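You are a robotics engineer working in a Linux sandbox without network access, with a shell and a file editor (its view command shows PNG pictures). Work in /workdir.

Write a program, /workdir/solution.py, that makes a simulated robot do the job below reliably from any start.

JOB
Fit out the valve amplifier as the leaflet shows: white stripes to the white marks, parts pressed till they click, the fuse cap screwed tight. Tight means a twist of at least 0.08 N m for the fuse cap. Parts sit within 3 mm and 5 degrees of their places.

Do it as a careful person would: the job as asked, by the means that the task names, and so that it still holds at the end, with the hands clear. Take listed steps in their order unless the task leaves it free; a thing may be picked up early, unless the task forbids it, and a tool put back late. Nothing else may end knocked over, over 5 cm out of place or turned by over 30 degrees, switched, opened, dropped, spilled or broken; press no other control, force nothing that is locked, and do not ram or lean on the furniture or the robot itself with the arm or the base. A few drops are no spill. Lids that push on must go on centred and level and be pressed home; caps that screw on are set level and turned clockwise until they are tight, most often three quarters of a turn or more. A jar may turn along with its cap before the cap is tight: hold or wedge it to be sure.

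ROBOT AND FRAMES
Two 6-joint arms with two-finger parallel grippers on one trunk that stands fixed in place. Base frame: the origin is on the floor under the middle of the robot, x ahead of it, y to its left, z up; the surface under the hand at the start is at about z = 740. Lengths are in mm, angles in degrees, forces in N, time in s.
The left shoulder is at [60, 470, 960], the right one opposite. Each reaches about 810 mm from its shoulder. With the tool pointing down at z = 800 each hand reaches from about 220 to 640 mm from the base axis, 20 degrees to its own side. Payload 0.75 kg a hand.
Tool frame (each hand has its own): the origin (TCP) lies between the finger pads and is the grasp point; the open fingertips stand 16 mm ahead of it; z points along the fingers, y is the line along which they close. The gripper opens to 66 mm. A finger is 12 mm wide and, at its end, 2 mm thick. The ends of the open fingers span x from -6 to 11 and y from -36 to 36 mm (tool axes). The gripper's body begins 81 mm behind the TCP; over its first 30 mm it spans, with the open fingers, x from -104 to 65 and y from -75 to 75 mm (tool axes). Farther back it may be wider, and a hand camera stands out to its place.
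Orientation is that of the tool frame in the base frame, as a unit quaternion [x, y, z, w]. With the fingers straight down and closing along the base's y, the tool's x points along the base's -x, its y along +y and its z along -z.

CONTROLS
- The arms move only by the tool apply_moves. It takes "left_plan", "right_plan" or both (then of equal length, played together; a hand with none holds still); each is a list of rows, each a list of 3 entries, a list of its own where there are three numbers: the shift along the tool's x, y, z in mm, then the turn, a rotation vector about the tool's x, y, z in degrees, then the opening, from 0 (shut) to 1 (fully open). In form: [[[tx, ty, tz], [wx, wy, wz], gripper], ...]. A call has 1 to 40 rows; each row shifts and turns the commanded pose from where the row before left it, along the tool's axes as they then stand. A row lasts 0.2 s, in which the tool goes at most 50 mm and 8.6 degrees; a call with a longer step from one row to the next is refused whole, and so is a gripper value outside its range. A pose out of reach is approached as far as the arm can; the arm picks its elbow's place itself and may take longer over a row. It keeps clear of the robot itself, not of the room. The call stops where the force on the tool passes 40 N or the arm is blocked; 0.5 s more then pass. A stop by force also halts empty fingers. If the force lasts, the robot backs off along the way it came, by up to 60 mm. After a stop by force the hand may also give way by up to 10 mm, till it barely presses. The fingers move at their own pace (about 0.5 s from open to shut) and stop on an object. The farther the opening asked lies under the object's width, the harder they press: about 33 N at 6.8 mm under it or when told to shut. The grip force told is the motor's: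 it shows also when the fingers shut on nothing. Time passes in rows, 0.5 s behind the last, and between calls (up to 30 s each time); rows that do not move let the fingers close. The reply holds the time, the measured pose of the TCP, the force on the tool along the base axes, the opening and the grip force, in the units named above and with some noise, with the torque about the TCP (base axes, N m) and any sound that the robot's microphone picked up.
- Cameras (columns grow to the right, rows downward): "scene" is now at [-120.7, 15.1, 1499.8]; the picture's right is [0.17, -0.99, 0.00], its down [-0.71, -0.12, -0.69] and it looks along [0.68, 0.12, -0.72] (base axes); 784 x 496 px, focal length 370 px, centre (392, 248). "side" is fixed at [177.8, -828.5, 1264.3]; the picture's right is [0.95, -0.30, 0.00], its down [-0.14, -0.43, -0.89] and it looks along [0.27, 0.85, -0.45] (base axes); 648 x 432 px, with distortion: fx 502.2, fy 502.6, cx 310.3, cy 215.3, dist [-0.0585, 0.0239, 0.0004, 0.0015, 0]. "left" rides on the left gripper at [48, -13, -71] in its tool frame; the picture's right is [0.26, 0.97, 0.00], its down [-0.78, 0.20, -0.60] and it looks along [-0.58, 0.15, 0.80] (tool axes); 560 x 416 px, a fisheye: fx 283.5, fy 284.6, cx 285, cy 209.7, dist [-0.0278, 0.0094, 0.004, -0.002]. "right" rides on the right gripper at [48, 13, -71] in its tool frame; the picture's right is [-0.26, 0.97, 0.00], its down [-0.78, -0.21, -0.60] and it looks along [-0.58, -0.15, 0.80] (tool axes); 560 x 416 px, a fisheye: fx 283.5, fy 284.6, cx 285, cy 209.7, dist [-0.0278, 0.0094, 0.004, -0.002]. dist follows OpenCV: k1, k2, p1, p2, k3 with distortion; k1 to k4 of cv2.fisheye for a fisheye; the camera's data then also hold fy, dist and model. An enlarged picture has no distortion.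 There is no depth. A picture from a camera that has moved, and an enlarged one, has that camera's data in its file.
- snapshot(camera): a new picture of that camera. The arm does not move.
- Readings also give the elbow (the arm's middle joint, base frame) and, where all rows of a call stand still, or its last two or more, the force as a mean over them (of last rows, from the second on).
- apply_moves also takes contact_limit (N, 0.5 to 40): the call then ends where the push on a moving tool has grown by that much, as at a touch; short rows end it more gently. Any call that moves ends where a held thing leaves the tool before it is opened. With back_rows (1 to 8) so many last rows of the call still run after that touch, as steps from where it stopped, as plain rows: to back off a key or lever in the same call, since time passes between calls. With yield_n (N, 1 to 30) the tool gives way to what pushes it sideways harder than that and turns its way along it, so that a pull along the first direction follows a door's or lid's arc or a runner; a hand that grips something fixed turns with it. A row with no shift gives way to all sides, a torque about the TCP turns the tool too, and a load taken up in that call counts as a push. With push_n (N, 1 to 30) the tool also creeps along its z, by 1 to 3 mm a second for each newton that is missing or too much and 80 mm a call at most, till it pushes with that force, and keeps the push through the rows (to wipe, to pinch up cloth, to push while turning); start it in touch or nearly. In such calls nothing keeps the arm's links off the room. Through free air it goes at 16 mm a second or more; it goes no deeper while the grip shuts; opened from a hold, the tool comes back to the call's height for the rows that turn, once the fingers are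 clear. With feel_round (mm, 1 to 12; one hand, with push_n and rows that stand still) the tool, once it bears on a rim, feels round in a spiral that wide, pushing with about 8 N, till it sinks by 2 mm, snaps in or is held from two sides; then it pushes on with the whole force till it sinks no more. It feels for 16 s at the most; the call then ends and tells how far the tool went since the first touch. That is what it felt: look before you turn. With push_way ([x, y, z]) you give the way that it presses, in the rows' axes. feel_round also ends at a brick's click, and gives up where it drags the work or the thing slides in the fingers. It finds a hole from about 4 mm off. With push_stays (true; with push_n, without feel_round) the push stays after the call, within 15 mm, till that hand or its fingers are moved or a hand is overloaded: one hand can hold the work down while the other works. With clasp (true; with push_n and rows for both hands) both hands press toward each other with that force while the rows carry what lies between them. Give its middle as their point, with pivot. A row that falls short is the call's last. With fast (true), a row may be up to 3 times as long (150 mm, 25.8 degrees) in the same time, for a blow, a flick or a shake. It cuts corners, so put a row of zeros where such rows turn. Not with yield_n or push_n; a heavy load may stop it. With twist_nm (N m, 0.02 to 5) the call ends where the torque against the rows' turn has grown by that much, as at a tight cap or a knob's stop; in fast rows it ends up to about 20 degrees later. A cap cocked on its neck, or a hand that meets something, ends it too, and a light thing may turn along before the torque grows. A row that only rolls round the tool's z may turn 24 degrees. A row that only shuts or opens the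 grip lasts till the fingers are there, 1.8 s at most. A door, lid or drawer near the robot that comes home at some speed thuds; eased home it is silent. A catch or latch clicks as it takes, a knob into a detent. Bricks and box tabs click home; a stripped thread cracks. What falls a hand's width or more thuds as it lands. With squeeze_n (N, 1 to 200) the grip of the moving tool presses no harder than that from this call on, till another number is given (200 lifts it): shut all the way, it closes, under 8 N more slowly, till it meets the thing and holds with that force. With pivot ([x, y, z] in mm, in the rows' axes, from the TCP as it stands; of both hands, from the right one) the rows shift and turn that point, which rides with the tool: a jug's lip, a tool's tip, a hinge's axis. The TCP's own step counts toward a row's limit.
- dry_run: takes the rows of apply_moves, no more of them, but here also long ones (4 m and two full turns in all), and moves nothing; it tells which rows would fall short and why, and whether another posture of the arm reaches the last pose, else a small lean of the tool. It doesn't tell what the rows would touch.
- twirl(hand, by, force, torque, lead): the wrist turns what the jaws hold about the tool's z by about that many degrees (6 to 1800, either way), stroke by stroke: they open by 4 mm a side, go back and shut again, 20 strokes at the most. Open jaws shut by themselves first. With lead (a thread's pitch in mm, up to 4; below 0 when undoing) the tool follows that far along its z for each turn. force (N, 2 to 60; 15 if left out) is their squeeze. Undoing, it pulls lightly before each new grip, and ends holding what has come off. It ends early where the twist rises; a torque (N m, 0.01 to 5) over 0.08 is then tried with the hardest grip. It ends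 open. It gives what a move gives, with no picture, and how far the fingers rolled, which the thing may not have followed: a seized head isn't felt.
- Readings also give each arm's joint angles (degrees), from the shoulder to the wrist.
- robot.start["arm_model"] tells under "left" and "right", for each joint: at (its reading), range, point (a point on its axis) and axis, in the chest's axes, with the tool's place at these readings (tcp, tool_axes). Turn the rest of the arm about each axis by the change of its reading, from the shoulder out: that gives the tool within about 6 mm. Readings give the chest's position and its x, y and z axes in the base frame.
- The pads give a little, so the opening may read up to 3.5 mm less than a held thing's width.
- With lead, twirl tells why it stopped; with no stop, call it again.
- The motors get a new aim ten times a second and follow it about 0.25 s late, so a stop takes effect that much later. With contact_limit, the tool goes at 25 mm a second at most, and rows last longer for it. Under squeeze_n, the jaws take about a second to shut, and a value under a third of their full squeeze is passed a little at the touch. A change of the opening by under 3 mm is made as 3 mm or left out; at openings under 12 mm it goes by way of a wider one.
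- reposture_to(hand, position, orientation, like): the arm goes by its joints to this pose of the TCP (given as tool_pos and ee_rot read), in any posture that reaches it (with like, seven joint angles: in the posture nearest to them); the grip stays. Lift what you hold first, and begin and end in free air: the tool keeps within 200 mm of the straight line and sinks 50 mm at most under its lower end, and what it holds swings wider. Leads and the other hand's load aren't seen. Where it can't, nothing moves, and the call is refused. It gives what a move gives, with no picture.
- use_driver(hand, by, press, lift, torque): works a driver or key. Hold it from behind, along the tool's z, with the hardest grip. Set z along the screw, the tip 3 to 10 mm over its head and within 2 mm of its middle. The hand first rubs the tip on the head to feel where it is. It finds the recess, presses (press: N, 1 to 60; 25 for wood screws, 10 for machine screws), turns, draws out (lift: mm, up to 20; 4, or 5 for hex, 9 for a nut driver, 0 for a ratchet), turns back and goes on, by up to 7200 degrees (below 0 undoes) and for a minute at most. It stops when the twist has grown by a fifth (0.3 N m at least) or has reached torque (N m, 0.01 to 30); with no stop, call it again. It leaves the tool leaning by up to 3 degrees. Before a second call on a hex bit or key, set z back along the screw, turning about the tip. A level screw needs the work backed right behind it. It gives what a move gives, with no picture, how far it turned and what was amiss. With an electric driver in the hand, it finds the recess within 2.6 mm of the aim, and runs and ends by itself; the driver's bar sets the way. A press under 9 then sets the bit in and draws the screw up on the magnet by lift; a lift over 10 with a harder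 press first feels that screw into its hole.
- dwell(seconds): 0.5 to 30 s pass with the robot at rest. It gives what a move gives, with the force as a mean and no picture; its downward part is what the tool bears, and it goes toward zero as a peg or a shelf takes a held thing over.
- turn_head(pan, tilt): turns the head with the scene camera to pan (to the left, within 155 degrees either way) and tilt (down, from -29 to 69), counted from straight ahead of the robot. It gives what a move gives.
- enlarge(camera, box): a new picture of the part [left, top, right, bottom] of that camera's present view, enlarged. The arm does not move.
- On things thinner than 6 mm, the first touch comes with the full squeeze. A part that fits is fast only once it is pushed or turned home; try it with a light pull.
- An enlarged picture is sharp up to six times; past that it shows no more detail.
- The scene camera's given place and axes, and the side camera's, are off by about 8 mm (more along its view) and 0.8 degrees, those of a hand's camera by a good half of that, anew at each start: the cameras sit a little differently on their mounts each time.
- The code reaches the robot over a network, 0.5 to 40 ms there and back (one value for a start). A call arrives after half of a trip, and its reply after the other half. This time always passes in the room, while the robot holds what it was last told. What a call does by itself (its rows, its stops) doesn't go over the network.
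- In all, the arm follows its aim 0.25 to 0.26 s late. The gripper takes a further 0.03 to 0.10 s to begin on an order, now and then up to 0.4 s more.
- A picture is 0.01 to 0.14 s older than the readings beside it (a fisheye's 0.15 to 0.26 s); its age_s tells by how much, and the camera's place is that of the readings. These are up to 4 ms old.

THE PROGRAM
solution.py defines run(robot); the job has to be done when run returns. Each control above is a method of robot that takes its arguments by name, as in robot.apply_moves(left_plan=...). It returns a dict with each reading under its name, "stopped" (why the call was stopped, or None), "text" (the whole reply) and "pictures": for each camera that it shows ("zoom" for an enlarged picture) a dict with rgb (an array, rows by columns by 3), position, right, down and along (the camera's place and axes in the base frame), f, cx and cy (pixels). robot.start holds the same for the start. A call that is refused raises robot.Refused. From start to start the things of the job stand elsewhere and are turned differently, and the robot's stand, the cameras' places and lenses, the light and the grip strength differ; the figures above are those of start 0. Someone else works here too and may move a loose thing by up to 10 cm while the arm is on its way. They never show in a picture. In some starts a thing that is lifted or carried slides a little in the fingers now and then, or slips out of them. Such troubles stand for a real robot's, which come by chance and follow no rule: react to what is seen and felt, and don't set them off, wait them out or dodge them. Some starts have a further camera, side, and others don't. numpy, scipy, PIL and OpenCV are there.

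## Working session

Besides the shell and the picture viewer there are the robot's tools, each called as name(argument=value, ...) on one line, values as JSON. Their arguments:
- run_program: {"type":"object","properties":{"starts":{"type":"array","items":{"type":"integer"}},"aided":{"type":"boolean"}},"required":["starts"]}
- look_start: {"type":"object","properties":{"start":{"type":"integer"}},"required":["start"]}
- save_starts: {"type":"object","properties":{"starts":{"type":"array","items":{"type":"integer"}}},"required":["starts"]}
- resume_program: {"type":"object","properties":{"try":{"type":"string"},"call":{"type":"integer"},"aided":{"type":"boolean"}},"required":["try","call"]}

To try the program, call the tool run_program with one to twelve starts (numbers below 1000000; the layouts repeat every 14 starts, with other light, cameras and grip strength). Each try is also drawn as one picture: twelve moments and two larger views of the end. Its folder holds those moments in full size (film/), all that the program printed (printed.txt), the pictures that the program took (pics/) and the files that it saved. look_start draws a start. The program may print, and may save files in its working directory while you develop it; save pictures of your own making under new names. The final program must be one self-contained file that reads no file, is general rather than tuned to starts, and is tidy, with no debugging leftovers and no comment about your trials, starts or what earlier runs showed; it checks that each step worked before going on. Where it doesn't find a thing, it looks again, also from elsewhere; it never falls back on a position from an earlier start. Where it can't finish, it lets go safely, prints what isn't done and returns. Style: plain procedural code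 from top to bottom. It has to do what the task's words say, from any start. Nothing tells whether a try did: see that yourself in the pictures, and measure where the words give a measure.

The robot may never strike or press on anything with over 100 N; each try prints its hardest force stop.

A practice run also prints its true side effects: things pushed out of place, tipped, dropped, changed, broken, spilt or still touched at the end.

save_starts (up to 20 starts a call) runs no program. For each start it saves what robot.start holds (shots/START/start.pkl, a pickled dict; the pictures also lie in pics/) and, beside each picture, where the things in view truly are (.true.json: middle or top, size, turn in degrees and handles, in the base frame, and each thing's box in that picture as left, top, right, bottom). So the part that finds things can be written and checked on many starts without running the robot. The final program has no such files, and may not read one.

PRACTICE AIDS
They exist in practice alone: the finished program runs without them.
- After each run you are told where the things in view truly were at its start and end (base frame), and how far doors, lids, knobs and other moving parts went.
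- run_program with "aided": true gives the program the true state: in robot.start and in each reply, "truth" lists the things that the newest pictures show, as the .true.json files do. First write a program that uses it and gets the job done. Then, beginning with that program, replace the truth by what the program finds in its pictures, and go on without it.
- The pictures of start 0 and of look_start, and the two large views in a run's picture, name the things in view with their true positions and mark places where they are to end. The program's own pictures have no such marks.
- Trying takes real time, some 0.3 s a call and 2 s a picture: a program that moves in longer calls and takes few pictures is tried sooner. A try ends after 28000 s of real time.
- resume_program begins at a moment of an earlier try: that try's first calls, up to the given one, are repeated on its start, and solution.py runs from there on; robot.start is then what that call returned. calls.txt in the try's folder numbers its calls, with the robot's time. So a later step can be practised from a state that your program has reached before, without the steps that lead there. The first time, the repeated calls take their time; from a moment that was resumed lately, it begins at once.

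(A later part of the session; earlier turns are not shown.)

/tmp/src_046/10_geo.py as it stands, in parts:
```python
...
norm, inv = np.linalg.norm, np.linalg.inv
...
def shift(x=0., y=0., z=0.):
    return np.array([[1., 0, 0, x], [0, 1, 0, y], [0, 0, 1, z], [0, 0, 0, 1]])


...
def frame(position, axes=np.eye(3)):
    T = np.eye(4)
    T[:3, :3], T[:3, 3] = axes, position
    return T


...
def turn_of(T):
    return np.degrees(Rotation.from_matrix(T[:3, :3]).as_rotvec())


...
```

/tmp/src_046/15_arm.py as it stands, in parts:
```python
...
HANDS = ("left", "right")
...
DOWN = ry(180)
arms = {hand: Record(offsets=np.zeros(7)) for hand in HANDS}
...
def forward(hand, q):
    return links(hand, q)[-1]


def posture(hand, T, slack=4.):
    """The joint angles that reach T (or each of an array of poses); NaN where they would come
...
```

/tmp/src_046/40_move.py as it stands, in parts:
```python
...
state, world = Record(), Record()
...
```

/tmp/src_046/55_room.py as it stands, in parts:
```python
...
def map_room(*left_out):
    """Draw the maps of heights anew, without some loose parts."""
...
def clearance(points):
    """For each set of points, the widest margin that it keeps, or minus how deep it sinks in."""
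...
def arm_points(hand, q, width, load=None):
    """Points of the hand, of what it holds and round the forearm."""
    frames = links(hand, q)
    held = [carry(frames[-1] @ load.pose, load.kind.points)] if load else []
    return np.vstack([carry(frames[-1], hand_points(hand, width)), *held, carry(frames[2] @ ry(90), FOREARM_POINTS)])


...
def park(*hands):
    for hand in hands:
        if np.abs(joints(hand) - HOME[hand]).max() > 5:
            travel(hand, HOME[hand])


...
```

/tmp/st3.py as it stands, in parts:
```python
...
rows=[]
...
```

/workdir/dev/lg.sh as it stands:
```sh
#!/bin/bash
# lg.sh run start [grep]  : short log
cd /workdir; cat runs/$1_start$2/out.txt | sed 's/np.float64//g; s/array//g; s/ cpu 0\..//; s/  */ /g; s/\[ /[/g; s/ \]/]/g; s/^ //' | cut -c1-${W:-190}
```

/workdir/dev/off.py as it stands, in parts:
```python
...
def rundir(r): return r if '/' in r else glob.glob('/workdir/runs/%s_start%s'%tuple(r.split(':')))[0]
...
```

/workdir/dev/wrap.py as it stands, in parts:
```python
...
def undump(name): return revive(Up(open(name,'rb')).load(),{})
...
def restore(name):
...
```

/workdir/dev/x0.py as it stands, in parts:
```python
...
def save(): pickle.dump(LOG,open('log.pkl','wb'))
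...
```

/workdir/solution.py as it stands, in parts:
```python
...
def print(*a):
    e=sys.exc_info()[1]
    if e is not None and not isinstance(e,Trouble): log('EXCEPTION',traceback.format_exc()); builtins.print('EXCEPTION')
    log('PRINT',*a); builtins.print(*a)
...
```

```bash
cd /workdir; grep -h -E "TEXT" runs/04[2-7]_start*/out.txt | grep -v "heard" | sed -E 's/^ *[0-9.]+ #[0-9]+ +//' | cut -c1-230 | sed -E 's/[0-9]+(\.[0-9]+)?/N/g' | sort | uniq -c | sort -rn | head -30; echo; grep -E "TEXT" runs/04[2-7]_start*/out.txt | grep -E "body|blocked" | cut -c1-260
```

```text
     21 TEXT apply_moves None left hand out of reach, approached as far as the arm can: row N (row N: the arm would meet the robot's body; short by N mm and N degrees)
     16 TEXT apply_moves stopped in row N (right hand): the torque grew by the amount asked; the commanded pose is now the measured one stopped in row N (right hand): the torque grew by the amount asked; the commanded pose is now the meas
     15 TEXT apply_moves stopped in row N (left hand): the torque grew by the amount asked; the commanded pose is now the measured one stopped in row N (left hand): the torque grew by the amount asked; the commanded pose is now the measur
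     14 TEXT apply_moves stopped in row N (right hand): the torque grew by the amount asked; the commanded pose is now the measured one stopped in row N (right hand): the torque grew by the amount asked; the commanded pose is now the me
     13 TEXT apply_moves stopped in row N (left hand): the torque grew by the amount asked; the commanded pose is now the measured one stopped in row N (left hand): the torque grew by the amount asked; the commanded pose is now the meas
      5 TEXT apply_moves stopped in row N (left hand): the arm was blocked; the commanded pose is now the measured one stopped in row N (left hand): the arm was blocked; the commanded pose is now the measured one
      4 TEXT apply_moves stopped in row N (left hand): the force on the tool passed its limit at N N (the readings are from after the stop); the commanded pose is now the measured one stopped in row N (left hand): the force on the tool p
      4 TEXT apply_moves None right hand out of reach, approached as far as the arm can: row N (row N: the arm can't take that pose from this posture; short by N mm and N degrees)
      2 TEXT apply_moves stopped in row N (right hand): the held thing left the tool; the commanded pose is now the measured one stopped in row N (right hand): the held thing left the tool; the commanded pose is now the measured one
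      2 TEXT apply_moves stopped in row N (right hand): the force on the tool passed its limit at N N (the readings are from after the stop); the commanded pose is now the measured one stopped in row N (right hand): the force on the tool
      2 TEXT apply_moves stopped in row N (right hand): the arm was blocked; the commanded pose is now the measured one stopped in row N (right hand): the arm was blocked; the commanded pose is now the measured one
      1 TEXT apply_moves stopped in row N (left hand): the arm was blocked (hand on something outside); the commanded pose is now the measured one stopped in row N (left hand): the arm was blocked (hand on something outside); the comman
      1 TEXT apply_moves None left hand out of reach, approached as far as the arm can: row N (row N: the arm can't take that pose from this posture; short by N mm and N degrees)

runs/043_start214/out.txt: 132.0 #68   TEXT apply_moves stopped in row 3 (left hand): the arm was blocked; the commanded pose is now the measured one stopped in row 3 (left hand): the arm was blocked; the commanded pose is now the measured one
runs/043_start214/out.txt: 190.3 #98   TEXT apply_moves stopped in row 2 (left hand): the arm was blocked; the commanded pose is now the measured one stopped in row 2 (left hand): the arm was blocked; the commanded pose is now the measured one
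runs/043_start215/out.txt: 181.6 #91   TEXT apply_moves stopped in row 3 (right hand): the arm was blocked; the commanded pose is now the measured one stopped in row 3 (right hand): the arm was blocked; the commanded pose is now the measured one
runs/043_start215/out.txt: 237.2 #117   TEXT apply_moves stopped in row 3 (right hand): the arm was blocked; the commanded pose is now the measured one stopped in row 3 (right hand): the arm was blocked; the commanded pose is now the measured one
runs/044_start228/out.txt: 128.9 #70   TEXT apply_moves stopped in row 1 (left hand): the arm was blocked; the commanded pose is now the measured one stopped in row 1 (left hand): the arm was blocked; the commanded pose is now the measured one
runs/044_start228/out.txt: 183.0 #99   TEXT apply_moves stopped in row 2 (left hand): the arm was blocked; the commanded pose is now the measured one stopped in row 2 (left hand): the arm was blocked; the commanded pose is now the measured one
runs/046_start312/out.txt: 195.8 #93   TEXT apply_moves stopped in row 2 (left hand): the arm was blocked; the commanded pose is now the measured one stopped in row 2 (left hand): the arm was blocked; the commanded pose is now the measured one
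runs/047_start322/out.txt:1313.9 #750   TEXT apply_moves None left hand out of reach, approached as far as the arm can: row 33 (row 33: the arm would meet the robot's body; short by 4.0 mm and 0.0 degrees)
runs/047_start322/out.txt:1322.0 #753   TEXT apply_moves None left hand out of reach, approached as far as the arm can: row 2 (row 2: the arm would meet the robot's body; short by 9.0 mm and 0.0 degrees)
runs/047_start322/out.txt:1324.7 #755   TEXT apply_moves None left hand out of reach, approached as far as the arm can: row 2 (row 2: the arm would meet the robot's body; short by 5.0 mm and 0.0 degrees)
runs/047_start322/out.txt:1326.4 #757   TEXT apply_moves None left hand out of reach, approached as far as the arm can: row 1 (row 1: the arm would meet the robot's body; short by 10.0 mm and 1.0 degrees)
runs/047_start322/out.txt:1327.9 #759   TEXT apply_moves None left hand out of reach, approached as far as the arm can: row 1 (row 1: the arm would meet the robot's body; short by 10.0 mm and 0.0 degrees)
runs/047_start322/out.txt:1329.3 #761   TEXT apply_moves None left hand out of reach, approached as far as the arm can: row 1 (row 1: the arm would meet the robot's body; short by 11.0 mm and 1.0 degrees)
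runs/047_start322/out.txt:1335.3 #766   TEXT apply_moves None left hand out of reach, approached as far as the arm can: row 1 (row 1: the arm would meet the robot's body; short by 9.0 mm and 1.0 degrees)
runs/047_start323/out.txt: 245.6 #119   TEXT apply_moves None left hand out of reach, approached as far as the arm can: row 3 (row 3: the arm would meet the robot's body; short by 10.0 mm and 0.0 degrees)
runs/047_start323/out.txt: 247.8 #121   TEXT apply_moves None left hand out of reach, approached as far as the arm can: row 2 (row 2: the arm would meet the robot's body; short by 4.0 mm and 0.0 degrees)
runs/047_start323/out.txt: 249.6 #123   TEXT apply_moves None left hand out of reach, approached as far as the arm can: row 1 (row 1: the arm would meet the robot's body; short by 9.0 mm and 0.0 degrees)
runs/047_start323/out.txt: 251.1 #125   TEXT apply_moves None left hand out of reach, approached as far as the arm can: row 1 (row 1: the arm would meet the robot's body; short by 8.0 mm and 0.0 degrees)
runs/047_start323/out.txt: 252.5 #127   TEXT apply_moves None left hand out of reach, approached as far as the arm can: row 1 (row 1: the arm would meet the robot's body; short by 7.0 mm and 0.0 degrees)
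runs/047_start323/out.txt: 260.8 #132   TEXT apply_moves None left hand out of reach, approached as far as the arm can: row 1 (row 1: the arm would meet the robot's body; short by 6.0 mm and 1.0 degrees)
runs/047_start323/out.txt: 295.3 #146   TEXT apply_moves None left hand out of reach, approached as far as the arm can: row 3 (row 3: the arm would meet the robot's body; short by 3.0 mm and 0.0 degrees)
runs/047_start323/out.txt: 297.6 #148   TEXT apply_moves None left hand out of reach, approached as far as the arm can: row 3 (row 3: the arm would meet the robot's body; short by 5.0 mm and 0.0 degrees)
runs/047_start323/out.txt: 299.6 #150   TEXT apply_moves None left hand out of reach, approached as far as the arm can: row 1 (row 1: the arm would meet the robot's body; short by 9.0 mm and 0.0 degrees)
runs/047_start323/out.txt: 301.1 #152   TEXT apply_moves None left hand out of reach, approached as far as the arm can: row 1 (row 1: the arm would meet the robot's body; short by 9.0 mm and 0.0 degrees)
runs/047_start323/out.txt: 302.6 #154   TEXT apply_moves None left hand out of reach, approached as far as the arm can: row 1 (row 1: the arm would meet the robot's body; short by 8.0 mm and 1.0 degrees)
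runs/047_start323/out.txt: 753.9 #411   TEXT apply_moves stopped in row 28 (left hand): the arm was blocked (hand on something outside); the commanded pose is now the measured one stopped in row 28 (left hand): the arm was blocked (hand on something outside); 
runs/047_start325/out.txt: 799.3 #427   TEXT apply_moves None left hand out of reach, approached as far as the arm can: row 14 (row 14: the arm would meet the robot's body; short by 4.0 mm and 2.0 degrees)
runs/047_start325/out.txt: 804.2 #429   TEXT apply_moves None left hand out of reach, approached as far as the arm can: row 2 (row 2: the arm would meet the robot's body; short by 5.0 mm and 2.0 degrees)
runs/047_start325/out.txt: 814.5 #432   TEXT apply_moves None left hand out of reach, approached as far as the arm can: row 20 (row 20: the arm would meet the robot's body; short by 5.0 mm and 1.0 degrees)
```

```bash
cd /workdir; W=250 sh dev/lg.sh 047 323 | grep -E "#(15[0-9]|16[0-9]|40[0-9]|41[0-9]) " | head -70
```

```text
299.6 #150 TEXT apply_moves None left hand out of reach, approached as far as the arm can: row 1 (row 1: the arm would meet the robot's body; short by 9.0 mm and 0.0 degrees)
301.1 #152 TEXT apply_moves None left hand out of reach, approached as far as the arm can: row 1 (row 1: the arm would meet the robot's body; short by 9.0 mm and 0.0 degrees)
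302.6 #154 TEXT apply_moves None left hand out of reach, approached as far as the arm can: row 1 (row 1: the arm would meet the robot's body; short by 8.0 mm and 1.0 degrees)
306.8 #157 close_on ['left', (58.0), 0] (True, 57.8)
308.1 #158 pick_up [] ('transformer cover', 'left', 'z40 t-42 turn180', 'cost 6.7', True, ([215.6, -225.5, 738.1]), 'q', ([72.1, 64.5, 39.5, 28.2, 41.3, -43.9]))
308.1 #158 CHECKPOINT taken
308.1 #159 TEXT apply_moves stopped in row 4 (left hand): the force on the tool passed its limit at 40 N (the readings are from after the stop); the commanded pose is now the measured one stopped in row 4 (left hand): the force on the tool passed its
310.4 #160 TROUBLE a move was stopped (stopped in row 4 (left hand): the force on the tool passed its limit at 40 N (the readings are from after the stop); the commanded pose is now the measured one) in ['line_up', 'travel', 'follow', 'play', 'play',
310.4 #160 PRINT Trouble: a move was stopped (stopped in row 4 (left hand): the force on the tool passed its limit at 40 N (the readings are from after the stop); the commanded pose is now the measured one).
318.1 #164 fit v45 scene check_chassis score 0.90 sup 611 moved [0. -0. 0. -0. 0. -0.]
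318.1 #164 check_chassis [] ((0.0), ([343.6, 25. , 788. , -0. , -0. , -90.4]))
722.2 #400 fit v107 scene show score 0.59 sup 36 moved [-0.7 2.1 -1.2 -0.6 -0.6 -0.]
722.2 #400 stripe_turn [] (-170.9, 1, [(0.0, 0), (0.0, 0), (0.0, 0), (0.43, -170)])
722.2 #400 find_stripe ['left', 1] None
722.2 #400 plan_handover ['left'] ('z45 t24 turn45', 'cost 7.3', ([410.8, -45.5, 1007.])) cpu 10.3
739.5 #402 fit v108 left load_seen score 0.60 sup 36 moved [-1. 0.2 -2.3 -0.2 1.2 -0.]
739.5 #402 lies_as_it_did ['left'] (True, (0.6), 'z19 t91 turn81')
743.7 #404 fit v109 right hand_over score 0.29 sup 13 moved [-0.6 3.4 0.6 1. -0.6 0.]
750.4 #408 close_on ['right', (20.4)] (True, 18.5)
753.9 #411 TEXT apply_moves stopped in row 28 (left hand): the arm was blocked (hand on something outside); the commanded pose is now the measured one stopped in row 28 (left hand): the arm was blocked (hand on something outside); the commanded pose 
761.4 #412 TROUBLE a move was stopped (stopped in row 28 (left hand): the arm was blocked (hand on something outside); the commanded pose is now the measured one) in ['park', 'travel', 'follow', 'play', 'play', 'play']
761.4 #412 PRINT Trouble: a move was stopped (stopped in row 28 (left hand): the arm was blocked (hand on something outside); the commanded pose is now the measured one).
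```

```bash
cd /workdir; cat > /tmp/probe.py <<'E'
import re
def run(robot):
    s=robot.start
    def cur(h): return frame(s[h+'_tool_pos'],Rotation.from_quat(s[h+'_ee_rot']).as_matrix())
    def probe(h,poses):
        T=cur(h); rows=[]
        for P in poses:
            st=inv(T)@P; rows.append([st[:3,3].tolist(),turn_of(st).tolist(),0.0]); T=P
        return robot.dry_run(**{h+'_plan':rows})['text']
    first=True
    for h,ys in (('left',(-250,-100,0,100,200,260,320,400,470,560,640)),('right',(0,-200,-260,-320,-400))):
        for y in ys:
            for x in (100,150,190,215,240):
                zs=np.arange(950,755,-5)
                t=probe(h,[shift(x,y,z)@DOWN for z in zs])
                if first: print(t); first=False
                m=re.findall(r"row (\d+)[^;]*?(body|posture|reach|itself)",t)
                print(h,'down',x,y,[(int(zs[int(a)-1]),b) for a,b in m[:2]], t[:150].replace('\n',' ') if not m else '')
            for z in (770,810):
                xs=np.arange(300,144,-4)
                t=probe(h,[shift(x,y,z)@DOWN for x in xs])
                m=re.findall(r"row (\d+)[^;]*?(body|posture|reach|itself)",t)
                print(h,'back',z,y,[(int(xs[int(a)-1]),b) for a,b in m[:2]])
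    robot.turn_head(pan=0,tilt=69)
    robot.snapshot(camera='scene')
E
cat src/10_geo.py src/15_arm.py /tmp/probe.py > solution.py; W=250 sh dev/lg.sh 047 323 | awk '$2>="#100" && $2<="#135" && length($2)==4' | head -60
```

```text
210.9 #104 close_on ['right', (58.0), 0] (True, 57.4)
212.7 #105 pick_up [] ('transformer cover', 'right', 'z40 t-18 turn-0', 'cost 12.1', False, ([548.7, -363.3, 747.]), 'q', ([14.2, 29.5, 96.8, -8.2, 37.2, 21.8]))
222.1 #110 set_down ['right'] [290. -188.8 740.]
222.1 #110 make_room [] 
239.0 #116 look_down ['left', 160, 240] True
239.0 #116 look_closely v35 transformer cover standing 10/1s moved [-74. -35. -1.] 0
245.6 #118 look_closely v36 transformer cover standing 75/70s moved [-1. -1. -1.] 0
245.6 #119 TEXT apply_moves None left hand out of reach, approached as far as the arm can: row 3 (row 3: the arm would meet the robot's body; short by 10.0 mm and 0.0 degrees)
247.8 #121 TEXT apply_moves None left hand out of reach, approached as far as the arm can: row 2 (row 2: the arm would meet the robot's body; short by 4.0 mm and 0.0 degrees)
249.6 #123 TEXT apply_moves None left hand out of reach, approached as far as the arm can: row 1 (row 1: the arm would meet the robot's body; short by 9.0 mm and 0.0 degrees)
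251.1 #125 TEXT apply_moves None left hand out of reach, approached as far as the arm can: row 1 (row 1: the arm would meet the robot's body; short by 8.0 mm and 0.0 degrees)
252.5 #127 TEXT apply_moves None left hand out of reach, approached as far as the arm can: row 1 (row 1: the arm would meet the robot's body; short by 7.0 mm and 0.0 degrees)
259.6 #130 close_on ['left', (58.0), 0] (False, 0.7)
260.8 #132 TEXT apply_moves None left hand out of reach, approached as far as the arm can: row 1 (row 1: the arm would meet the robot's body; short by 6.0 mm and 1.0 degrees)
262.3 #133 TROUBLE the grasp on the transformer cover missed in ['persist', 'fit_part', 'fit_part', 'take', 'pick_up']
262.3 #133 PRINT Trouble: the grasp on the transformer cover missed.
```

run_program(starts=[0])

```text
start 0: the program ran to its end; ended at 4 s after 114 calls; force stops 0; side effects: none; picture: runs/048_start0/film.png
truly, at the start (base frame, mm): amplifier chassis middle [620.0, 65.0, 789.0], turned 91.0 degrees; fuse middle [555.0, -180.0, 764.0], turned -90.0 degrees; transformer cover middle [598.0, -350.0, 776.0], turned 171.0 degrees; large valve middle [577.0, 293.0, 767.0], turned 38.0 degrees; large valve middle [684.0, 298.0, 767.0], turned -158.0 degrees; brown-based valve middle [708.0, 477.0, 765.0], turned 171.0 degrees; small valve middle [571.0, 358.0, 758.0], turned -146.0 degrees; small valve middle [594.0, 449.0, 758.0], turned -35.0 degrees; valve screen middle [468.0, 372.0, 766.0], turned -107.0 degrees; valve screen middle [319.0, 301.0, 758.0], turned -102.0 degrees; capacitor middle [523.0, -269.0, 763.0], turned -98.0 degrees; capacitor middle [571.0, -231.0, 763.0], turned -79.0 degrees; grey knob middle [311.0, -138.0, 749.0],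 turned -17.0 degrees; black knob middle [318.0, -238.0, 749.0], turned 93.0 degrees; grey knob middle [436.0, -377.0, 757.0], turned -26.0 degrees; fuse cap middle [654.0, -225.0, 760.0], turned -150.0 degrees
truly, at the end (base frame, mm): amplifier chassis middle [620.0, 65.0, 789.0], turned 91.0 degrees; fuse middle [555.0, -180.0, 764.0], turned -90.0 degrees; transformer cover middle [598.0, -350.0, 776.0], turned 171.0 degrees; large valve middle [577.0, 293.0, 767.0], turned 38.0 degrees; large valve middle [684.0, 298.0, 767.0], turned -158.0 degrees; brown-based valve middle [708.0, 477.0, 765.0], turned 171.0 degrees; small valve middle [571.0, 358.0, 758.0], turned -146.0 degrees; small valve middle [594.0, 449.0, 758.0], turned -35.0 degrees; valve screen middle [468.0, 372.0, 766.0], turned -107.0 degrees; valve screen middle [319.0, 301.0, 758.0], turned -102.0 degrees; capacitor middle [523.0, -269.0, 763.0], turned -98.0 degrees; capacitor middle [571.0, -231.0, 763.0], turned -79.0 degrees; grey knob middle [311.0, -138.0, 749.0], turned -17.0 degrees; black knob middle [318.0, -238.0, 749.0], turned 93.0 degrees; grey knob middle [436.0, -377.0, 757.0], turned -26.0 degrees; fuse cap middle [654.0, -225.0, 760.0], turned -150.0 degrees
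 320 [(810, 'body')] 
left down 215 320 [(760, 'body')] 
left down 240 320 [] every row is in reach
left back 770 320 [(196, 'body')]
left back 810 320 [(188, 'body')]
left down 100 400 [(950, 'body')] 
left down 150 400 [(920, 'body')] 
left down 190 400 [(825, 'body')] 
left down 215 400 [(760, 'body')] 
left down 240 400 [] every row is in reach
left back 770 400 [(196, 'body')]
left back 810 400 [(188, 'body')]
left down 100 470 [(950, 'body')] 
left down 150 470 [(925, 'body')] 
left down 190 470 [(840, 'body')] 
left down 215 470 [(810, 'body')] 
left down 240 470 [] every row is in reach
left back 770 470 [(224, 'body')]
left back 810 470 [(216, 'body')]
left down 100 560 [(950, 'body')] 
left down 150 560 [(920, 'body')] 
left down 190 560 [(835, 'body')] 
left down 215 560 [(775, 'body')] 
left down 240 560 [] every row is in reach
left back 770 560 [(212, 'body')]
left back 810 560 [(200, 'body')]
left down 100 640 [(850, 'body')] 
left down 150 640 [(845, 'body')] 
left down 190 640 [(810, 'body')] 
left down 215 640 [] every row is in reach
left down 240 640 [] every row is in reach
left back 770 640 [(196, 'body')]
left back 810 640 [(188, 'body')]
right down 100 0 [(840, 'body')] 
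right down 150 0 [(840, 'body')] 
right down 190 0 [(805, 'body')] 
right down 215 0 [] every row is in reach
right down 240 0 [] every row is in reach
right back 770 0 [(200, 'body')]
right back 810 0 [(184, 'body')]
right down 100 -200 [(845, 'body')] 
right down 150 -200 [(845, 'body')] 
right down 190 -200 [(810, 'body')] 
right down 215 -200 [] every row is in reach
right down 240 -200 [] every row is in reach
right back 770 -200 [(200, 'body')]
right back 810 -200 [(188, 'body')]
right down 100 -260 [(845, 'body')] 
right down 150 -260 [(845, 'body')] 
right down 190 -260 [(815, 'body')] 
right down 215 -260 [(760, 'body')] 
right down 240 -260 [] every row is in reach
right back 770 -260 [(200, 'body')]
right back 810 -260 [(188, 'body')]
right down 100 -320 [(850, 'body')] 
right down 150 -320 [(845, 'body')] 
right down 190 -320 [(815, 'body')] 
right down 215 -320 [(760, 'body')] 
right down 240 -320 [] every row is in reach
right back 770 -320 [(200, 'body')]
right back 810 -320 [(188, 'body')]
right down 100 -400 [(950, 'body')] 
right down 150 -400 [(920, 'body')] 
right down 190 -400 [(830, 'body')] 
right down 215 -400 [(760, 'body')] 
right down 240 -400 [] every row is in reach
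right back 770 -400 [(200, 'body')]
right back 810 -400 [(192, 'body')]
```

```bash
cd /workdir; cut -c1-200 runs/048_start0/printed.txt | head -70; ls runs/048_start0/pics; cat runs/048_start0/pics/*scene*.json | head -60
```

```text
left hand would fall short: row 1, 2, 3, 4, 5, 6, 7, 8, 9, 10, 11, 12, 13, 14, 15, 16, 17, 18, 19, 20, 21, 22, 23, 24, 25, 26, 27, 28, 29, 30, 31, 32, 33, 34, 35, 36, 37, 38, 39 (row 1: the arm is str
left down 100 -250 [] left hand would fall short: row 1, 2, 3, 4, 5, 6, 7, 8, 9, 10, 11, 12, 13, 14, 15, 16, 17, 18, 19, 20, 21, 22, 23, 24, 25, 26, 27, 28, 29, 30, 31, 32,
left down 150 -250 [] left hand would fall short: row 1, 2, 3, 4, 5, 6, 7, 8, 9, 10, 11, 12, 13, 14, 15, 16, 17, 18, 19, 20, 21, 22, 23, 24, 25, 26, 27, 28, 29, 30, 31, 32,
left down 190 -250 [] left hand would fall short: row 1, 2, 3, 4, 5, 6, 7, 8, 9, 10, 11, 12, 13, 14, 15, 16, 17, 18, 19, 20, 21, 22, 23, 24, 25, 26, 27, 28, 29, 30, 31, 32,
left down 215 -250 [] left hand would fall short: row 1, 2, 3, 4, 5, 6, 7, 8, 9, 10, 11, 12, 13, 14, 15, 16, 17, 18, 19, 20, 21, 22, 23, 24, 25, 26, 27, 28, 29, 30, 31, 32,
left down 240 -250 [] left hand would fall short: row 1, 2, 3, 4, 5, 6, 7, 8, 9, 10, 11, 12, 13, 14, 15, 16, 17, 18, 19, 20, 21, 22, 23, 24, 25, 26, 27, 28, 29, 30, 31, 32,
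left back 770 -250 []
left back 810 -250 []
left down 100 -100 [(840, 'body')] 
left down 150 -100 [(840, 'body')] 
left down 190 -100 [] left hand would fall short: row 1, 2, 3, 4, 5, 31, 32, 33, 34, 35, 36, 37, 38, 39 (row 1: the arm is stretched; short by 15.0 mm and 0.0 degrees; no c
left down 215 -100 [] left hand would fall short: row 1, 2, 3, 4, 5, 6, 7, 8, 9 (row 1: the arm is stretched; short by 24.0 mm and 0.0 degrees; another posture of the arm r
left down 240 -100 [] left hand would fall short: row 1, 2, 3, 4, 5, 6, 7, 8, 9, 10, 11, 12, 13, 14, 15, 16, 17, 18, 19, 20, 21, 22, 23, 24, 25, 26, 27, 28, 29, 30, 31, 32,
left back 770 -100 []
left back 810 -100 []
left down 100 0 [(845, 'body')] 
left down 150 0 [(845, 'body')] 
left down 190 0 [(805, 'body')] 
left down 215 0 [] every row is in reach
left down 240 0 [] every row is in reach
left back 770 0 [(196, 'body')]
left back 810 0 [(184, 'body')]
left down 100 100 [(845, 'body')] 
left down 150 100 [(845, 'body')] 
left down 190 100 [(805, 'body')] 
left down 215 100 [] every row is in reach
left down 240 100 [] every row is in reach
left back 770 100 [(196, 'body')]
left back 810 100 [(184, 'body')]
left down 100 200 [(845, 'body')] 
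left down 150 200 [(845, 'body')] 
left down 190 200 [(805, 'body')] 
left down 215 200 [] every row is in reach
left down 240 200 [] every row is in reach
left back 770 200 [(196, 'body')]
left back 810 200 [(184, 'body')]
left down 100 260 [(845, 'body')] 
left down 150 260 [(845, 'body')] 
left down 190 260 [(810, 'body')] 
left down 215 260 [(760, 'body')] 
left down 240 260 [] every row is in reach
left back 770 260 [(196, 'body')]
left back 810 260 [(188, 'body')]
left down 100 320 [(850, 'body')] 
left down 150 320 [(845, 'body')] 
left down 190 320 [(810, 'body')] 
left down 215 320 [(760, 'body')] 
left down 240 320 [] every row is in reach
left back 770 320 [(196, 'body')]
left back 810 320 [(188, 'body')]
left down 100 400 [(950, 'body')] 
left down 150 400 [(920, 'body')] 
left down 190 400 [(825, 'body')] 
left down 215 400 [(760, 'body')] 
left down 240 400 [] every row is in reach
left back 770 400 [(196, 'body')]
left back 810 400 [(188, 'body')]
left down 100 470 [(950, 'body')] 
left down 150 470 [(925, 'body')] 
left down 190 470 [(840, 'body')] 
left down 215 470 [(810, 'body')] 
left down 240 470 [] every row is in reach
left back 770 470 [(224, 'body')]
left back 810 470 [(216, 'body')]
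left down 100 560 [(950, 'body')] 
left down 150 560 [(920, 'body')] 
left down 190 560 [(835, 'body')] 
left down 215 560 [(775, 'body')] 
left down 240 560 [] every row is in reach
left back 770 560 [(212, 'body')]
000_left.json
000_left.png
000_right.json
000_right.png
000_scene.json
000_scene.png
000_side.json
000_side.png
114_scene.json
114_scene.png
{"position": [-120.7, 15.1, 1499.8], "right": [0.1717, -0.9851, 0.0], "down": [-0.7109, -0.1239, -0.6923], "along": [0.682, 0.1189, -0.7216], "f": 369.5, "cx": 392.0, "cy": 248.0, "age_s": 0.085}{"position": [-147.4, -0.0, 1470.3], "right": [-0.0006, -1.0, 0.0], "down": [-0.9325, 0.0006, -0.3611], "along": [0.3611, -0.0002, -0.9325], "f": 369.5, "cx": 392.0, "cy": 248.0, "age_s": 0.091}
```

View /workdir/runs/048_start0/pics/114_scene.png

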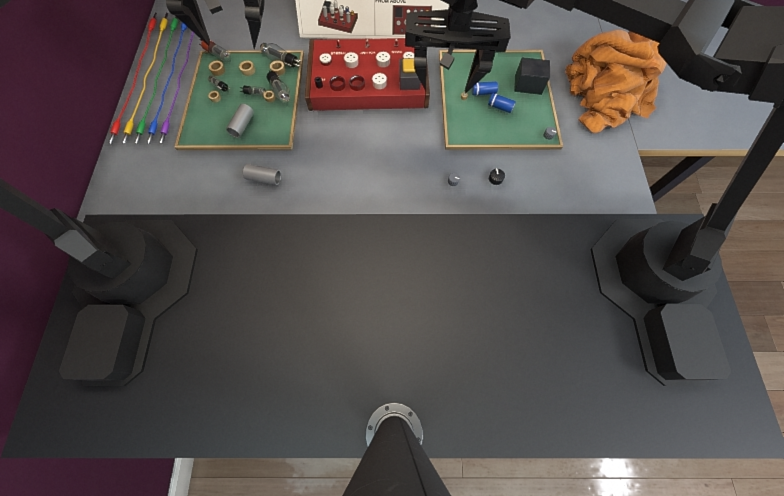

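```bash
cd /workdir; export OMP_NUM_THREADS=1 OPENBLAS_NUM_THREADS=1; awk 'NR>=402 && NR<=416' runs/047_start323/calls.txt; cat > /tmp/t2.py <<'E'
exec(open('/workdir/dev/off.py').read())
R=rundir('047:323'); cks=sorted(glob.glob(R+'/ck*.pkl')); print([c[-8:-4] for c in cks])
restore([c for c in cks if int(c[-8:-4])<400][-1])
for i in (108,109,110,111):
    D=undump(R+'/v/%03d.pkl'%i); print(i,D['call'],D['by'],{h:(D['tools'][h][:3,3],posture(h,D['tools'][h],0)) for h in HANDS})
D=undump(R+'/v/109.pkl')
world.loose=D['loose']; map_room()
T=D['tools']['left']@shift(z=-60)
arms['left'].motors=posture('left',T,0)-arms['left'].offsets[:6]; arms['left'].load=None; arms['left'].width=33
arms['right'].motors=posture('right',shift(*(D['tools']['left']@D['loads']['left'].pose)[:3,2]*-55)@D['tools']['right'],0)-arms['right'].offsets[:6]; arms['right'].width=19
def follow(paths,rest=1):
    for h,p in paths.items():
        for i,q in enumerate(p):
            P=arm_points(h,q,33)
            print(i,q,forward(h,q)[:3,3],'min',P.min(0),'max',P.max(0),clearance(P[None]))
park('left')
print([ (s.points.min(0),s.points.max(0)) for s in world.backdrop])
E
python /tmp/t2.py; W=250 sh dev/lg.sh 047 322 | awk '$2>="#740" && $2<="#775" && length($2)==4' | head -40
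```

```text
402 739.5 s enlarge
403 743.7 s apply_moves
404 743.7 s enlarge
405 746.4 s apply_moves
406 747.4 s apply_moves
407 749.1 s apply_moves
408 750.4 s apply_moves
409 752.1 s apply_moves
410 753.9 s apply_moves
411 760.6 s apply_moves
412 761.4 s reposture_to
413 762.8 s apply_moves
414 766.8 s apply_moves
415 769.2 s apply_moves
416 770.6 s apply_moves
['0095', '0143', '0158', '0170', '0202', '0213', '0231', '0240', '0259', '0297', '0322', '0341', '0365', '0387', '0433', '0466', '0487', '0529', '0554', '0583', '0746', '0771', '0799', '0832', '0858', '0890', '0920', '0945', '0982', '1008', '1016', '1035', '1044', '1063', '1070']
108 402 part_view {'left': (array([ 411.6,  -43.7, 1006.8]), array([  66.4,   32.3,   67.7,  -48.6,   51.1, -156.2])), 'right': (array([ 266.6, -499.5, 1030.2]), array([ -8.1, -28.2, 122.6,  -0.1,  86. , -18.1]))}
109 404 part_view {'left': (array([ 411.5,  -44.6, 1007.3]), array([  66.4,   32.3,   67.6,  -48.5,   51.1, -156.2])), 'right': (array([ 431.5, -117.5, 1055.2]), array([ 32. ,  20.3,  69.5,  31.6,  78.1, -79.8]))}
110 421 <genexpr> {'left': (array([ 267.8,  498.4, 1027.1]), array([ -7.7, -27.9, 122.9,  -0. ,  85.4, -18.1])), 'right': (array([ 272.2, -500.8, 1028. ]), array([ -7.7, -26.8, 121.9,  -0.6,  85.5, -17.7]))}
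111 422 <genexpr> {'left': (array([ 267.8,  498.4, 1027.1]), array([ -7.7, -27.9, 122.9,  -0. ,  85.4, -18.1])), 'right': (array([ 272.2, -500.8, 1028. ]), array([ -7.7, -26.8, 121.9,  -0.6,  85.5, -17.7]))}
0 [  70.8   23.2   72.7  -48.1   57.1 -156.1] [ 364.3  -25.3 1059.4] min [  77.   -73.9 1037. ] max [ 389.7  320.5 1254.1] [20.]
1 [  71.3   19.8   70.8  -46.4   61.1 -159.9] [ 357.   -13.3 1097. ] min [  70.7  -62.2 1074.1] max [ 382.4  334.  1264. ] [20.]
2 [  71.8   16.4   68.9  -44.6   65.2 -163.8] [ 347.9    1.4 1133.4] min [  64.4  -47.6 1110.6] max [ 373.4  348.2 1299.5] [20.]
3 [  72.3   13.    67.   -42.8   69.3 -167.7] [ 337.3   18.5 1168.2] min [  58.2  -30.  1146. ] max [ 362.8  364.2 1337.4] [20.]
4 [  70.3   11.5   67.4  -41.4   71.  -164.4] [ 347.4   38.3 1173.7] min [  60.3  -17.5 1151.4] max [ 373.2  374.4 1347.2] [20.]
5 [  67.7   10.3   68.3  -40.    72.3 -159.6] [ 360.8   58.8 1173.3] min [  63.7   -5.1 1151.4] max [ 386.5  383.  1351.1] [20.]
6 [  65.1    9.1   69.2  -38.7   73.6 -154.8] [ 372.8   79.6 1172.8] min [  66.6    8.8 1152.2] max [ 398.   391.5 1355. ] [20.]
7 [  62.6    7.9   70.1  -37.3   74.9 -150. ] [ 383.3  100.6 1172.2] min [  68.9   24.3 1153.8] max [ 407.7  400.2 1358.6] [20.]
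8 [  60.     6.8   71.   -36.    76.1 -145.3] [ 392.4  121.7 1171.7] min [  70.8   41.3 1154.8] max [ 415.6  409.2 1362.2] [20.]
9 [  57.5    5.6   71.8  -34.6   77.4 -140.5] [ 400.1  142.9 1171.1] min [  72.2   59.8 1155. ] max [ 421.8  418.  1365.6] [20.]
10 [  54.9    4.4   72.7  -33.3   78.7 -135.7] [ 406.5  164.  1170.4] min [  73.1   79.8 1155.2] max [ 426.3  426.7 1368.9] [20.]
11 [  52.3    3.2   73.6  -31.9   79.9 -130.9] [ 411.5  184.9 1169.8] min [  73.4  100.2 1155.3] max [ 429.8  435.2 1372.1] [20.]
12 [  49.8    2.1   74.5  -30.6   81.2 -126.1] [ 415.2  205.6 1169.2] min [  73.3  117.8 1155.4] max [ 435.8  443.5 1375.2] [20.]
13 [  47.2    0.9   75.4  -29.2   82.5 -121.3] [ 417.6  226.  1168.5] min [  72.8  133.6 1153.7] max [ 440.3  451.5 1378.1] [20.]
14 [  44.6   -0.3   76.3  -27.8   83.7 -116.5] [ 418.9  246.1 1167.8] min [  71.8  150.7 1151.9] max [ 442.3  459.1 1380.9] [20.]
15 [  42.    -1.5   77.2  -26.5   85.  -111.7] [ 418.9  265.8 1167.2] min [  70.4  169.1 1150.3] max [ 442.1  466.5 1383.6] [20.]
16 [  39.5   -2.7   78.1  -25.1   86.3 -106.9] [ 417.8  284.9 1166.6] min [  68.5  179.2 1148.8] max [ 447.9  473.4 1386.1] [20.]
17 [  36.9   -3.8   79.   -23.8   87.6 -102.1] [ 415.6  303.6 1165.9] min [  66.3  186.6 1147.4] max [ 453.6  480.  1388.5] [20.]
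18 [ 34.3  -5.   79.9 -22.4  88.8 -97.3] [ 412.5  321.6 1165.3] min [  63.7  195.5 1146.2] max [ 457.3  486.  1390.8] [20.]
19 [ 31.7  -6.2  80.8 -21.   90.1 -92.5] [ 408.3  339.  1164.7] min [  60.4  205.8 1145.1] max [ 458.7  491.6 1393. ] [20.]
20 [ 29.1  -7.4  81.7 -19.7  91.4 -87.6] [ 403.2  355.7 1164.2] min [  56.4  217.7 1144.1] max [ 457.8  496.7 1395. ] [20.]
21 [ 26.5  -8.6  82.6 -18.3  92.7 -82.8] [ 397.3  371.6 1163.7] min [  52.   231.2 1143.3] max [ 454.7  501.3 1396.9] [20.]
22 [ 23.9  -9.8  83.5 -16.9  94.  -77.9] [ 390.5  386.8 1163.1] min [  47.4  246.2 1142.6] max [ 449.4  505.2 1398.7] [20.]
23 [ 21.3 -11.   84.4 -15.5  95.3 -73.1] [ 383.   401.1 1162.7] min [  42.6  262.9 1142.1] max [ 442.   508.6 1400.3] [20.]
24 [ 18.7 -12.2  85.3 -14.2  96.6 -68.2] [ 374.9  414.6 1162.2] min [  37.6  276.4 1141.7] max [ 439.5  511.4 1401.9] [20.]
25 [ 16.1 -13.4  86.2 -12.8  97.9 -63.3] [ 366.1  427.3 1161.8] min [  32.4  288.6 1141.5] max [ 435.   513.5 1403.2] [20.]
26 [ 13.4 -14.6  87.1 -11.4  99.2 -58.4] [ 356.8  439.1 1161.5] min [  27.   302.2 1141.3] max [ 428.5  515.  1404.5] [20.]
27 [ 10.8 -15.8  88.  -10.  100.5 -53.4] [ 347.1  449.9 1161.2] min [  21.7  317.3 1141.3] max [ 420.   515.8 1405.6] [20.]
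28 [  8.1 -17.   88.9  -8.6 101.8 -48.5] [ 336.9  459.9 1160.9] min [  16.2  333.7 1141.4] max [ 413.9  520.3 1406.5] [20.]
29 [  5.5 -18.2  89.9  -7.2 103.1 -43.5] [ 326.3  468.9 1160.6] min [   9.8  351.3 1141.6] max [ 414.6  536.3 1407.4] [20.]
30 [  2.8 -19.5  90.8  -5.8 104.5 -38.5] [ 315.5  476.9 1160.4] min [   2.9  370.  1141.9] max [ 413.2  550.3 1408.1] [20.]
31 [  0.1 -20.7  91.7  -4.4 105.8 -33.5] [ 304.4  484.1 1160.3] min [  -3.9  389.6 1142.1] max [ 409.8  562.  1408.6] [20.]
32 [ -2.6 -21.9  92.7  -2.9 107.1 -28.5] [ 293.2  490.3 1160.1] min [ -10.5  400.5 1142.5] max [ 404.2  571.5 1409. ] [20.]
33 [ -5.3 -23.2  93.6  -1.5 108.5 -23.4] [ 281.9  495.5 1160.1] min [ -16.9  407.8 1142.9] max [ 396.5  578.7 1409.3] [20.]
34 [ -8.  -24.4  94.5  -0.1 109.8 -18.4] [ 270.5  499.8 1160. ] min [ -23.2  415.8 1143.5] max [ 386.6  583.7 1409.4] [20.]
35 [ -8.1 -25.4 102.9   0.  102.5 -18.1] [ 275.5  500.8 1122. ] min [ -25.   417.  1105.5] max [ 391.7  584.6 1369.2] [20.]
36 [ -8.1 -26.5 111.4   0.   95.  -18.1] [ 276.3  500.9 1081.8] min [ -26.3  417.1 1065.3] max [ 392.4  584.7 1326. ] [20.]
37 [ -8.1 -27.5 119.8   0.   87.7 -18.1] [ 272.2  500.3 1041.8] min [ -30.5  416.3 1025.3] max [ 388.3  584.1 1295.6] [20.]
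38 [ -8.1 -27.7 122.2   0.   85.5 -18.1] [ 270.  500. 1030.] min [ -32.6  416.1 1013.5] max [ 386.1  583.8 1295.1] [20.]
[(array([ 757.9, -222.6,  740. ]), array([1035.5,  231.7, 1040. ]))]
1301.5 #742 close_on ['right', (25.0), 0] (True, 23.9)
1303.4 #743 pick_up [] ('grey knob', 'right', 'z12 t-24 turn-120', 'cost 19.0', False, ([290.3, -194.7, 742.4]), 'q', ([62.5, 22.4, 120.1, -34.6, 43.6, 119.2])) cpu 1.2
1310.5 #748 set_down ['right'] [290. -196. 740.] cpu 1.0
1310.5 #748 make_room [] 
1313.9 #750 TEXT apply_moves None left hand out of reach, approached as far as the arm can: row 33 (row 33: the arm would meet the robot's body; short by 4.0 mm and 0.0 degrees)
1322.0 #752 look_closely v215 grey knob standing 85/85s 85/85s 84/84s moved [3. 1. 2.] 0
1322.0 #753 TEXT apply_moves None left hand out of reach, approached as far as the arm can: row 2 (row 2: the arm would meet the robot's body; short by 9.0 mm and 0.0 degrees)
1324.7 #755 TEXT apply_moves None left hand out of reach, approached as far as the arm can: row 2 (row 2: the arm would meet the robot's body; short by 5.0 mm and 0.0 degrees)
1326.4 #757 TEXT apply_moves None left hand out of reach, approached as far as the arm can: row 1 (row 1: the arm would meet the robot's body; short by 10.0 mm and 1.0 degrees)
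1327.9 #759 TEXT apply_moves None left hand out of reach, approached as far as the arm can: row 1 (row 1: the arm would meet the robot's body; short by 10.0 mm and 0.0 degrees)
1329.3 #761 TEXT apply_moves None left hand out of reach, approached as far as the arm can: row 1 (row 1: the arm would meet the robot's body; short by 11.0 mm and 1.0 degrees)
1334.3 #764 close_on ['left', (25.0), 0] (False, 0.0)
1335.3 #766 TEXT apply_moves None left hand out of reach, approached as far as the arm can: row 1 (row 1: the arm would meet the robot's body; short by 9.0 mm and 1.0 degrees)
1336.8 #767 TROUBLE the grasp on the grey knob missed in ['persist', 'fit_part', 'fit_part', 'take', 'pick_up']
1336.8 #767 PRINT Trouble: the grasp on the grey knob missed.
1347.7 #772 fit v216 scene check_chassis score 0.88 sup 216 moved [-0.3 0.3 0. 0. -0. -0.]
1347.7 #772 check_chassis [] ((0.5), ([346.7, 57.9, 788. , 0. , 0. , 91.5]))
```

```bash
cd /workdir; ls runs/047_start323/pics | head; ls runs/047_start323/film; python - <<'E'
from PIL import Image
import glob
fs=sorted(glob.glob('/workdir/runs/047_start323/pics/000_s*.png'))+sorted(glob.glob('/workdir/runs/047_start323/film/*'))[5:7]
ims=[Image.open(f).convert('RGB') for f in fs]; print(fs,[i.size for i in ims])
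M=Image.new('RGB',(1568,1000))
for k,i in enumerate(ims): M.paste(i.resize((784,int(i.size[1]*784/i.size[0]))),((k%2)*784,(k//2)*500))
M.save('/workdir/view/a.png')
E
```

```text
000_left.json
000_left.png
000_right.json
000_right.png
000_scene.json
000_scene.png
000_side.json
000_side.png
006_scene.json
006_scene.png
00_0s.png
01_42s.png
02_78s.png
03_156s.png
04_269s.png
05_399s.png
06_623s.png
07_820s.png
08_1021s.png
09_1255s.png
10_1472s.png
11_1782s.png
['/workdir/runs/047_start323/pics/000_scene.png', '/workdir/runs/047_start323/pics/000_side.png', '/workdir/runs/047_start323/film/05_399s.png', '/workdir/runs/047_start323/film/06_623s.png'] [(784, 496), (648, 432), (640, 400), (640, 400)]
```

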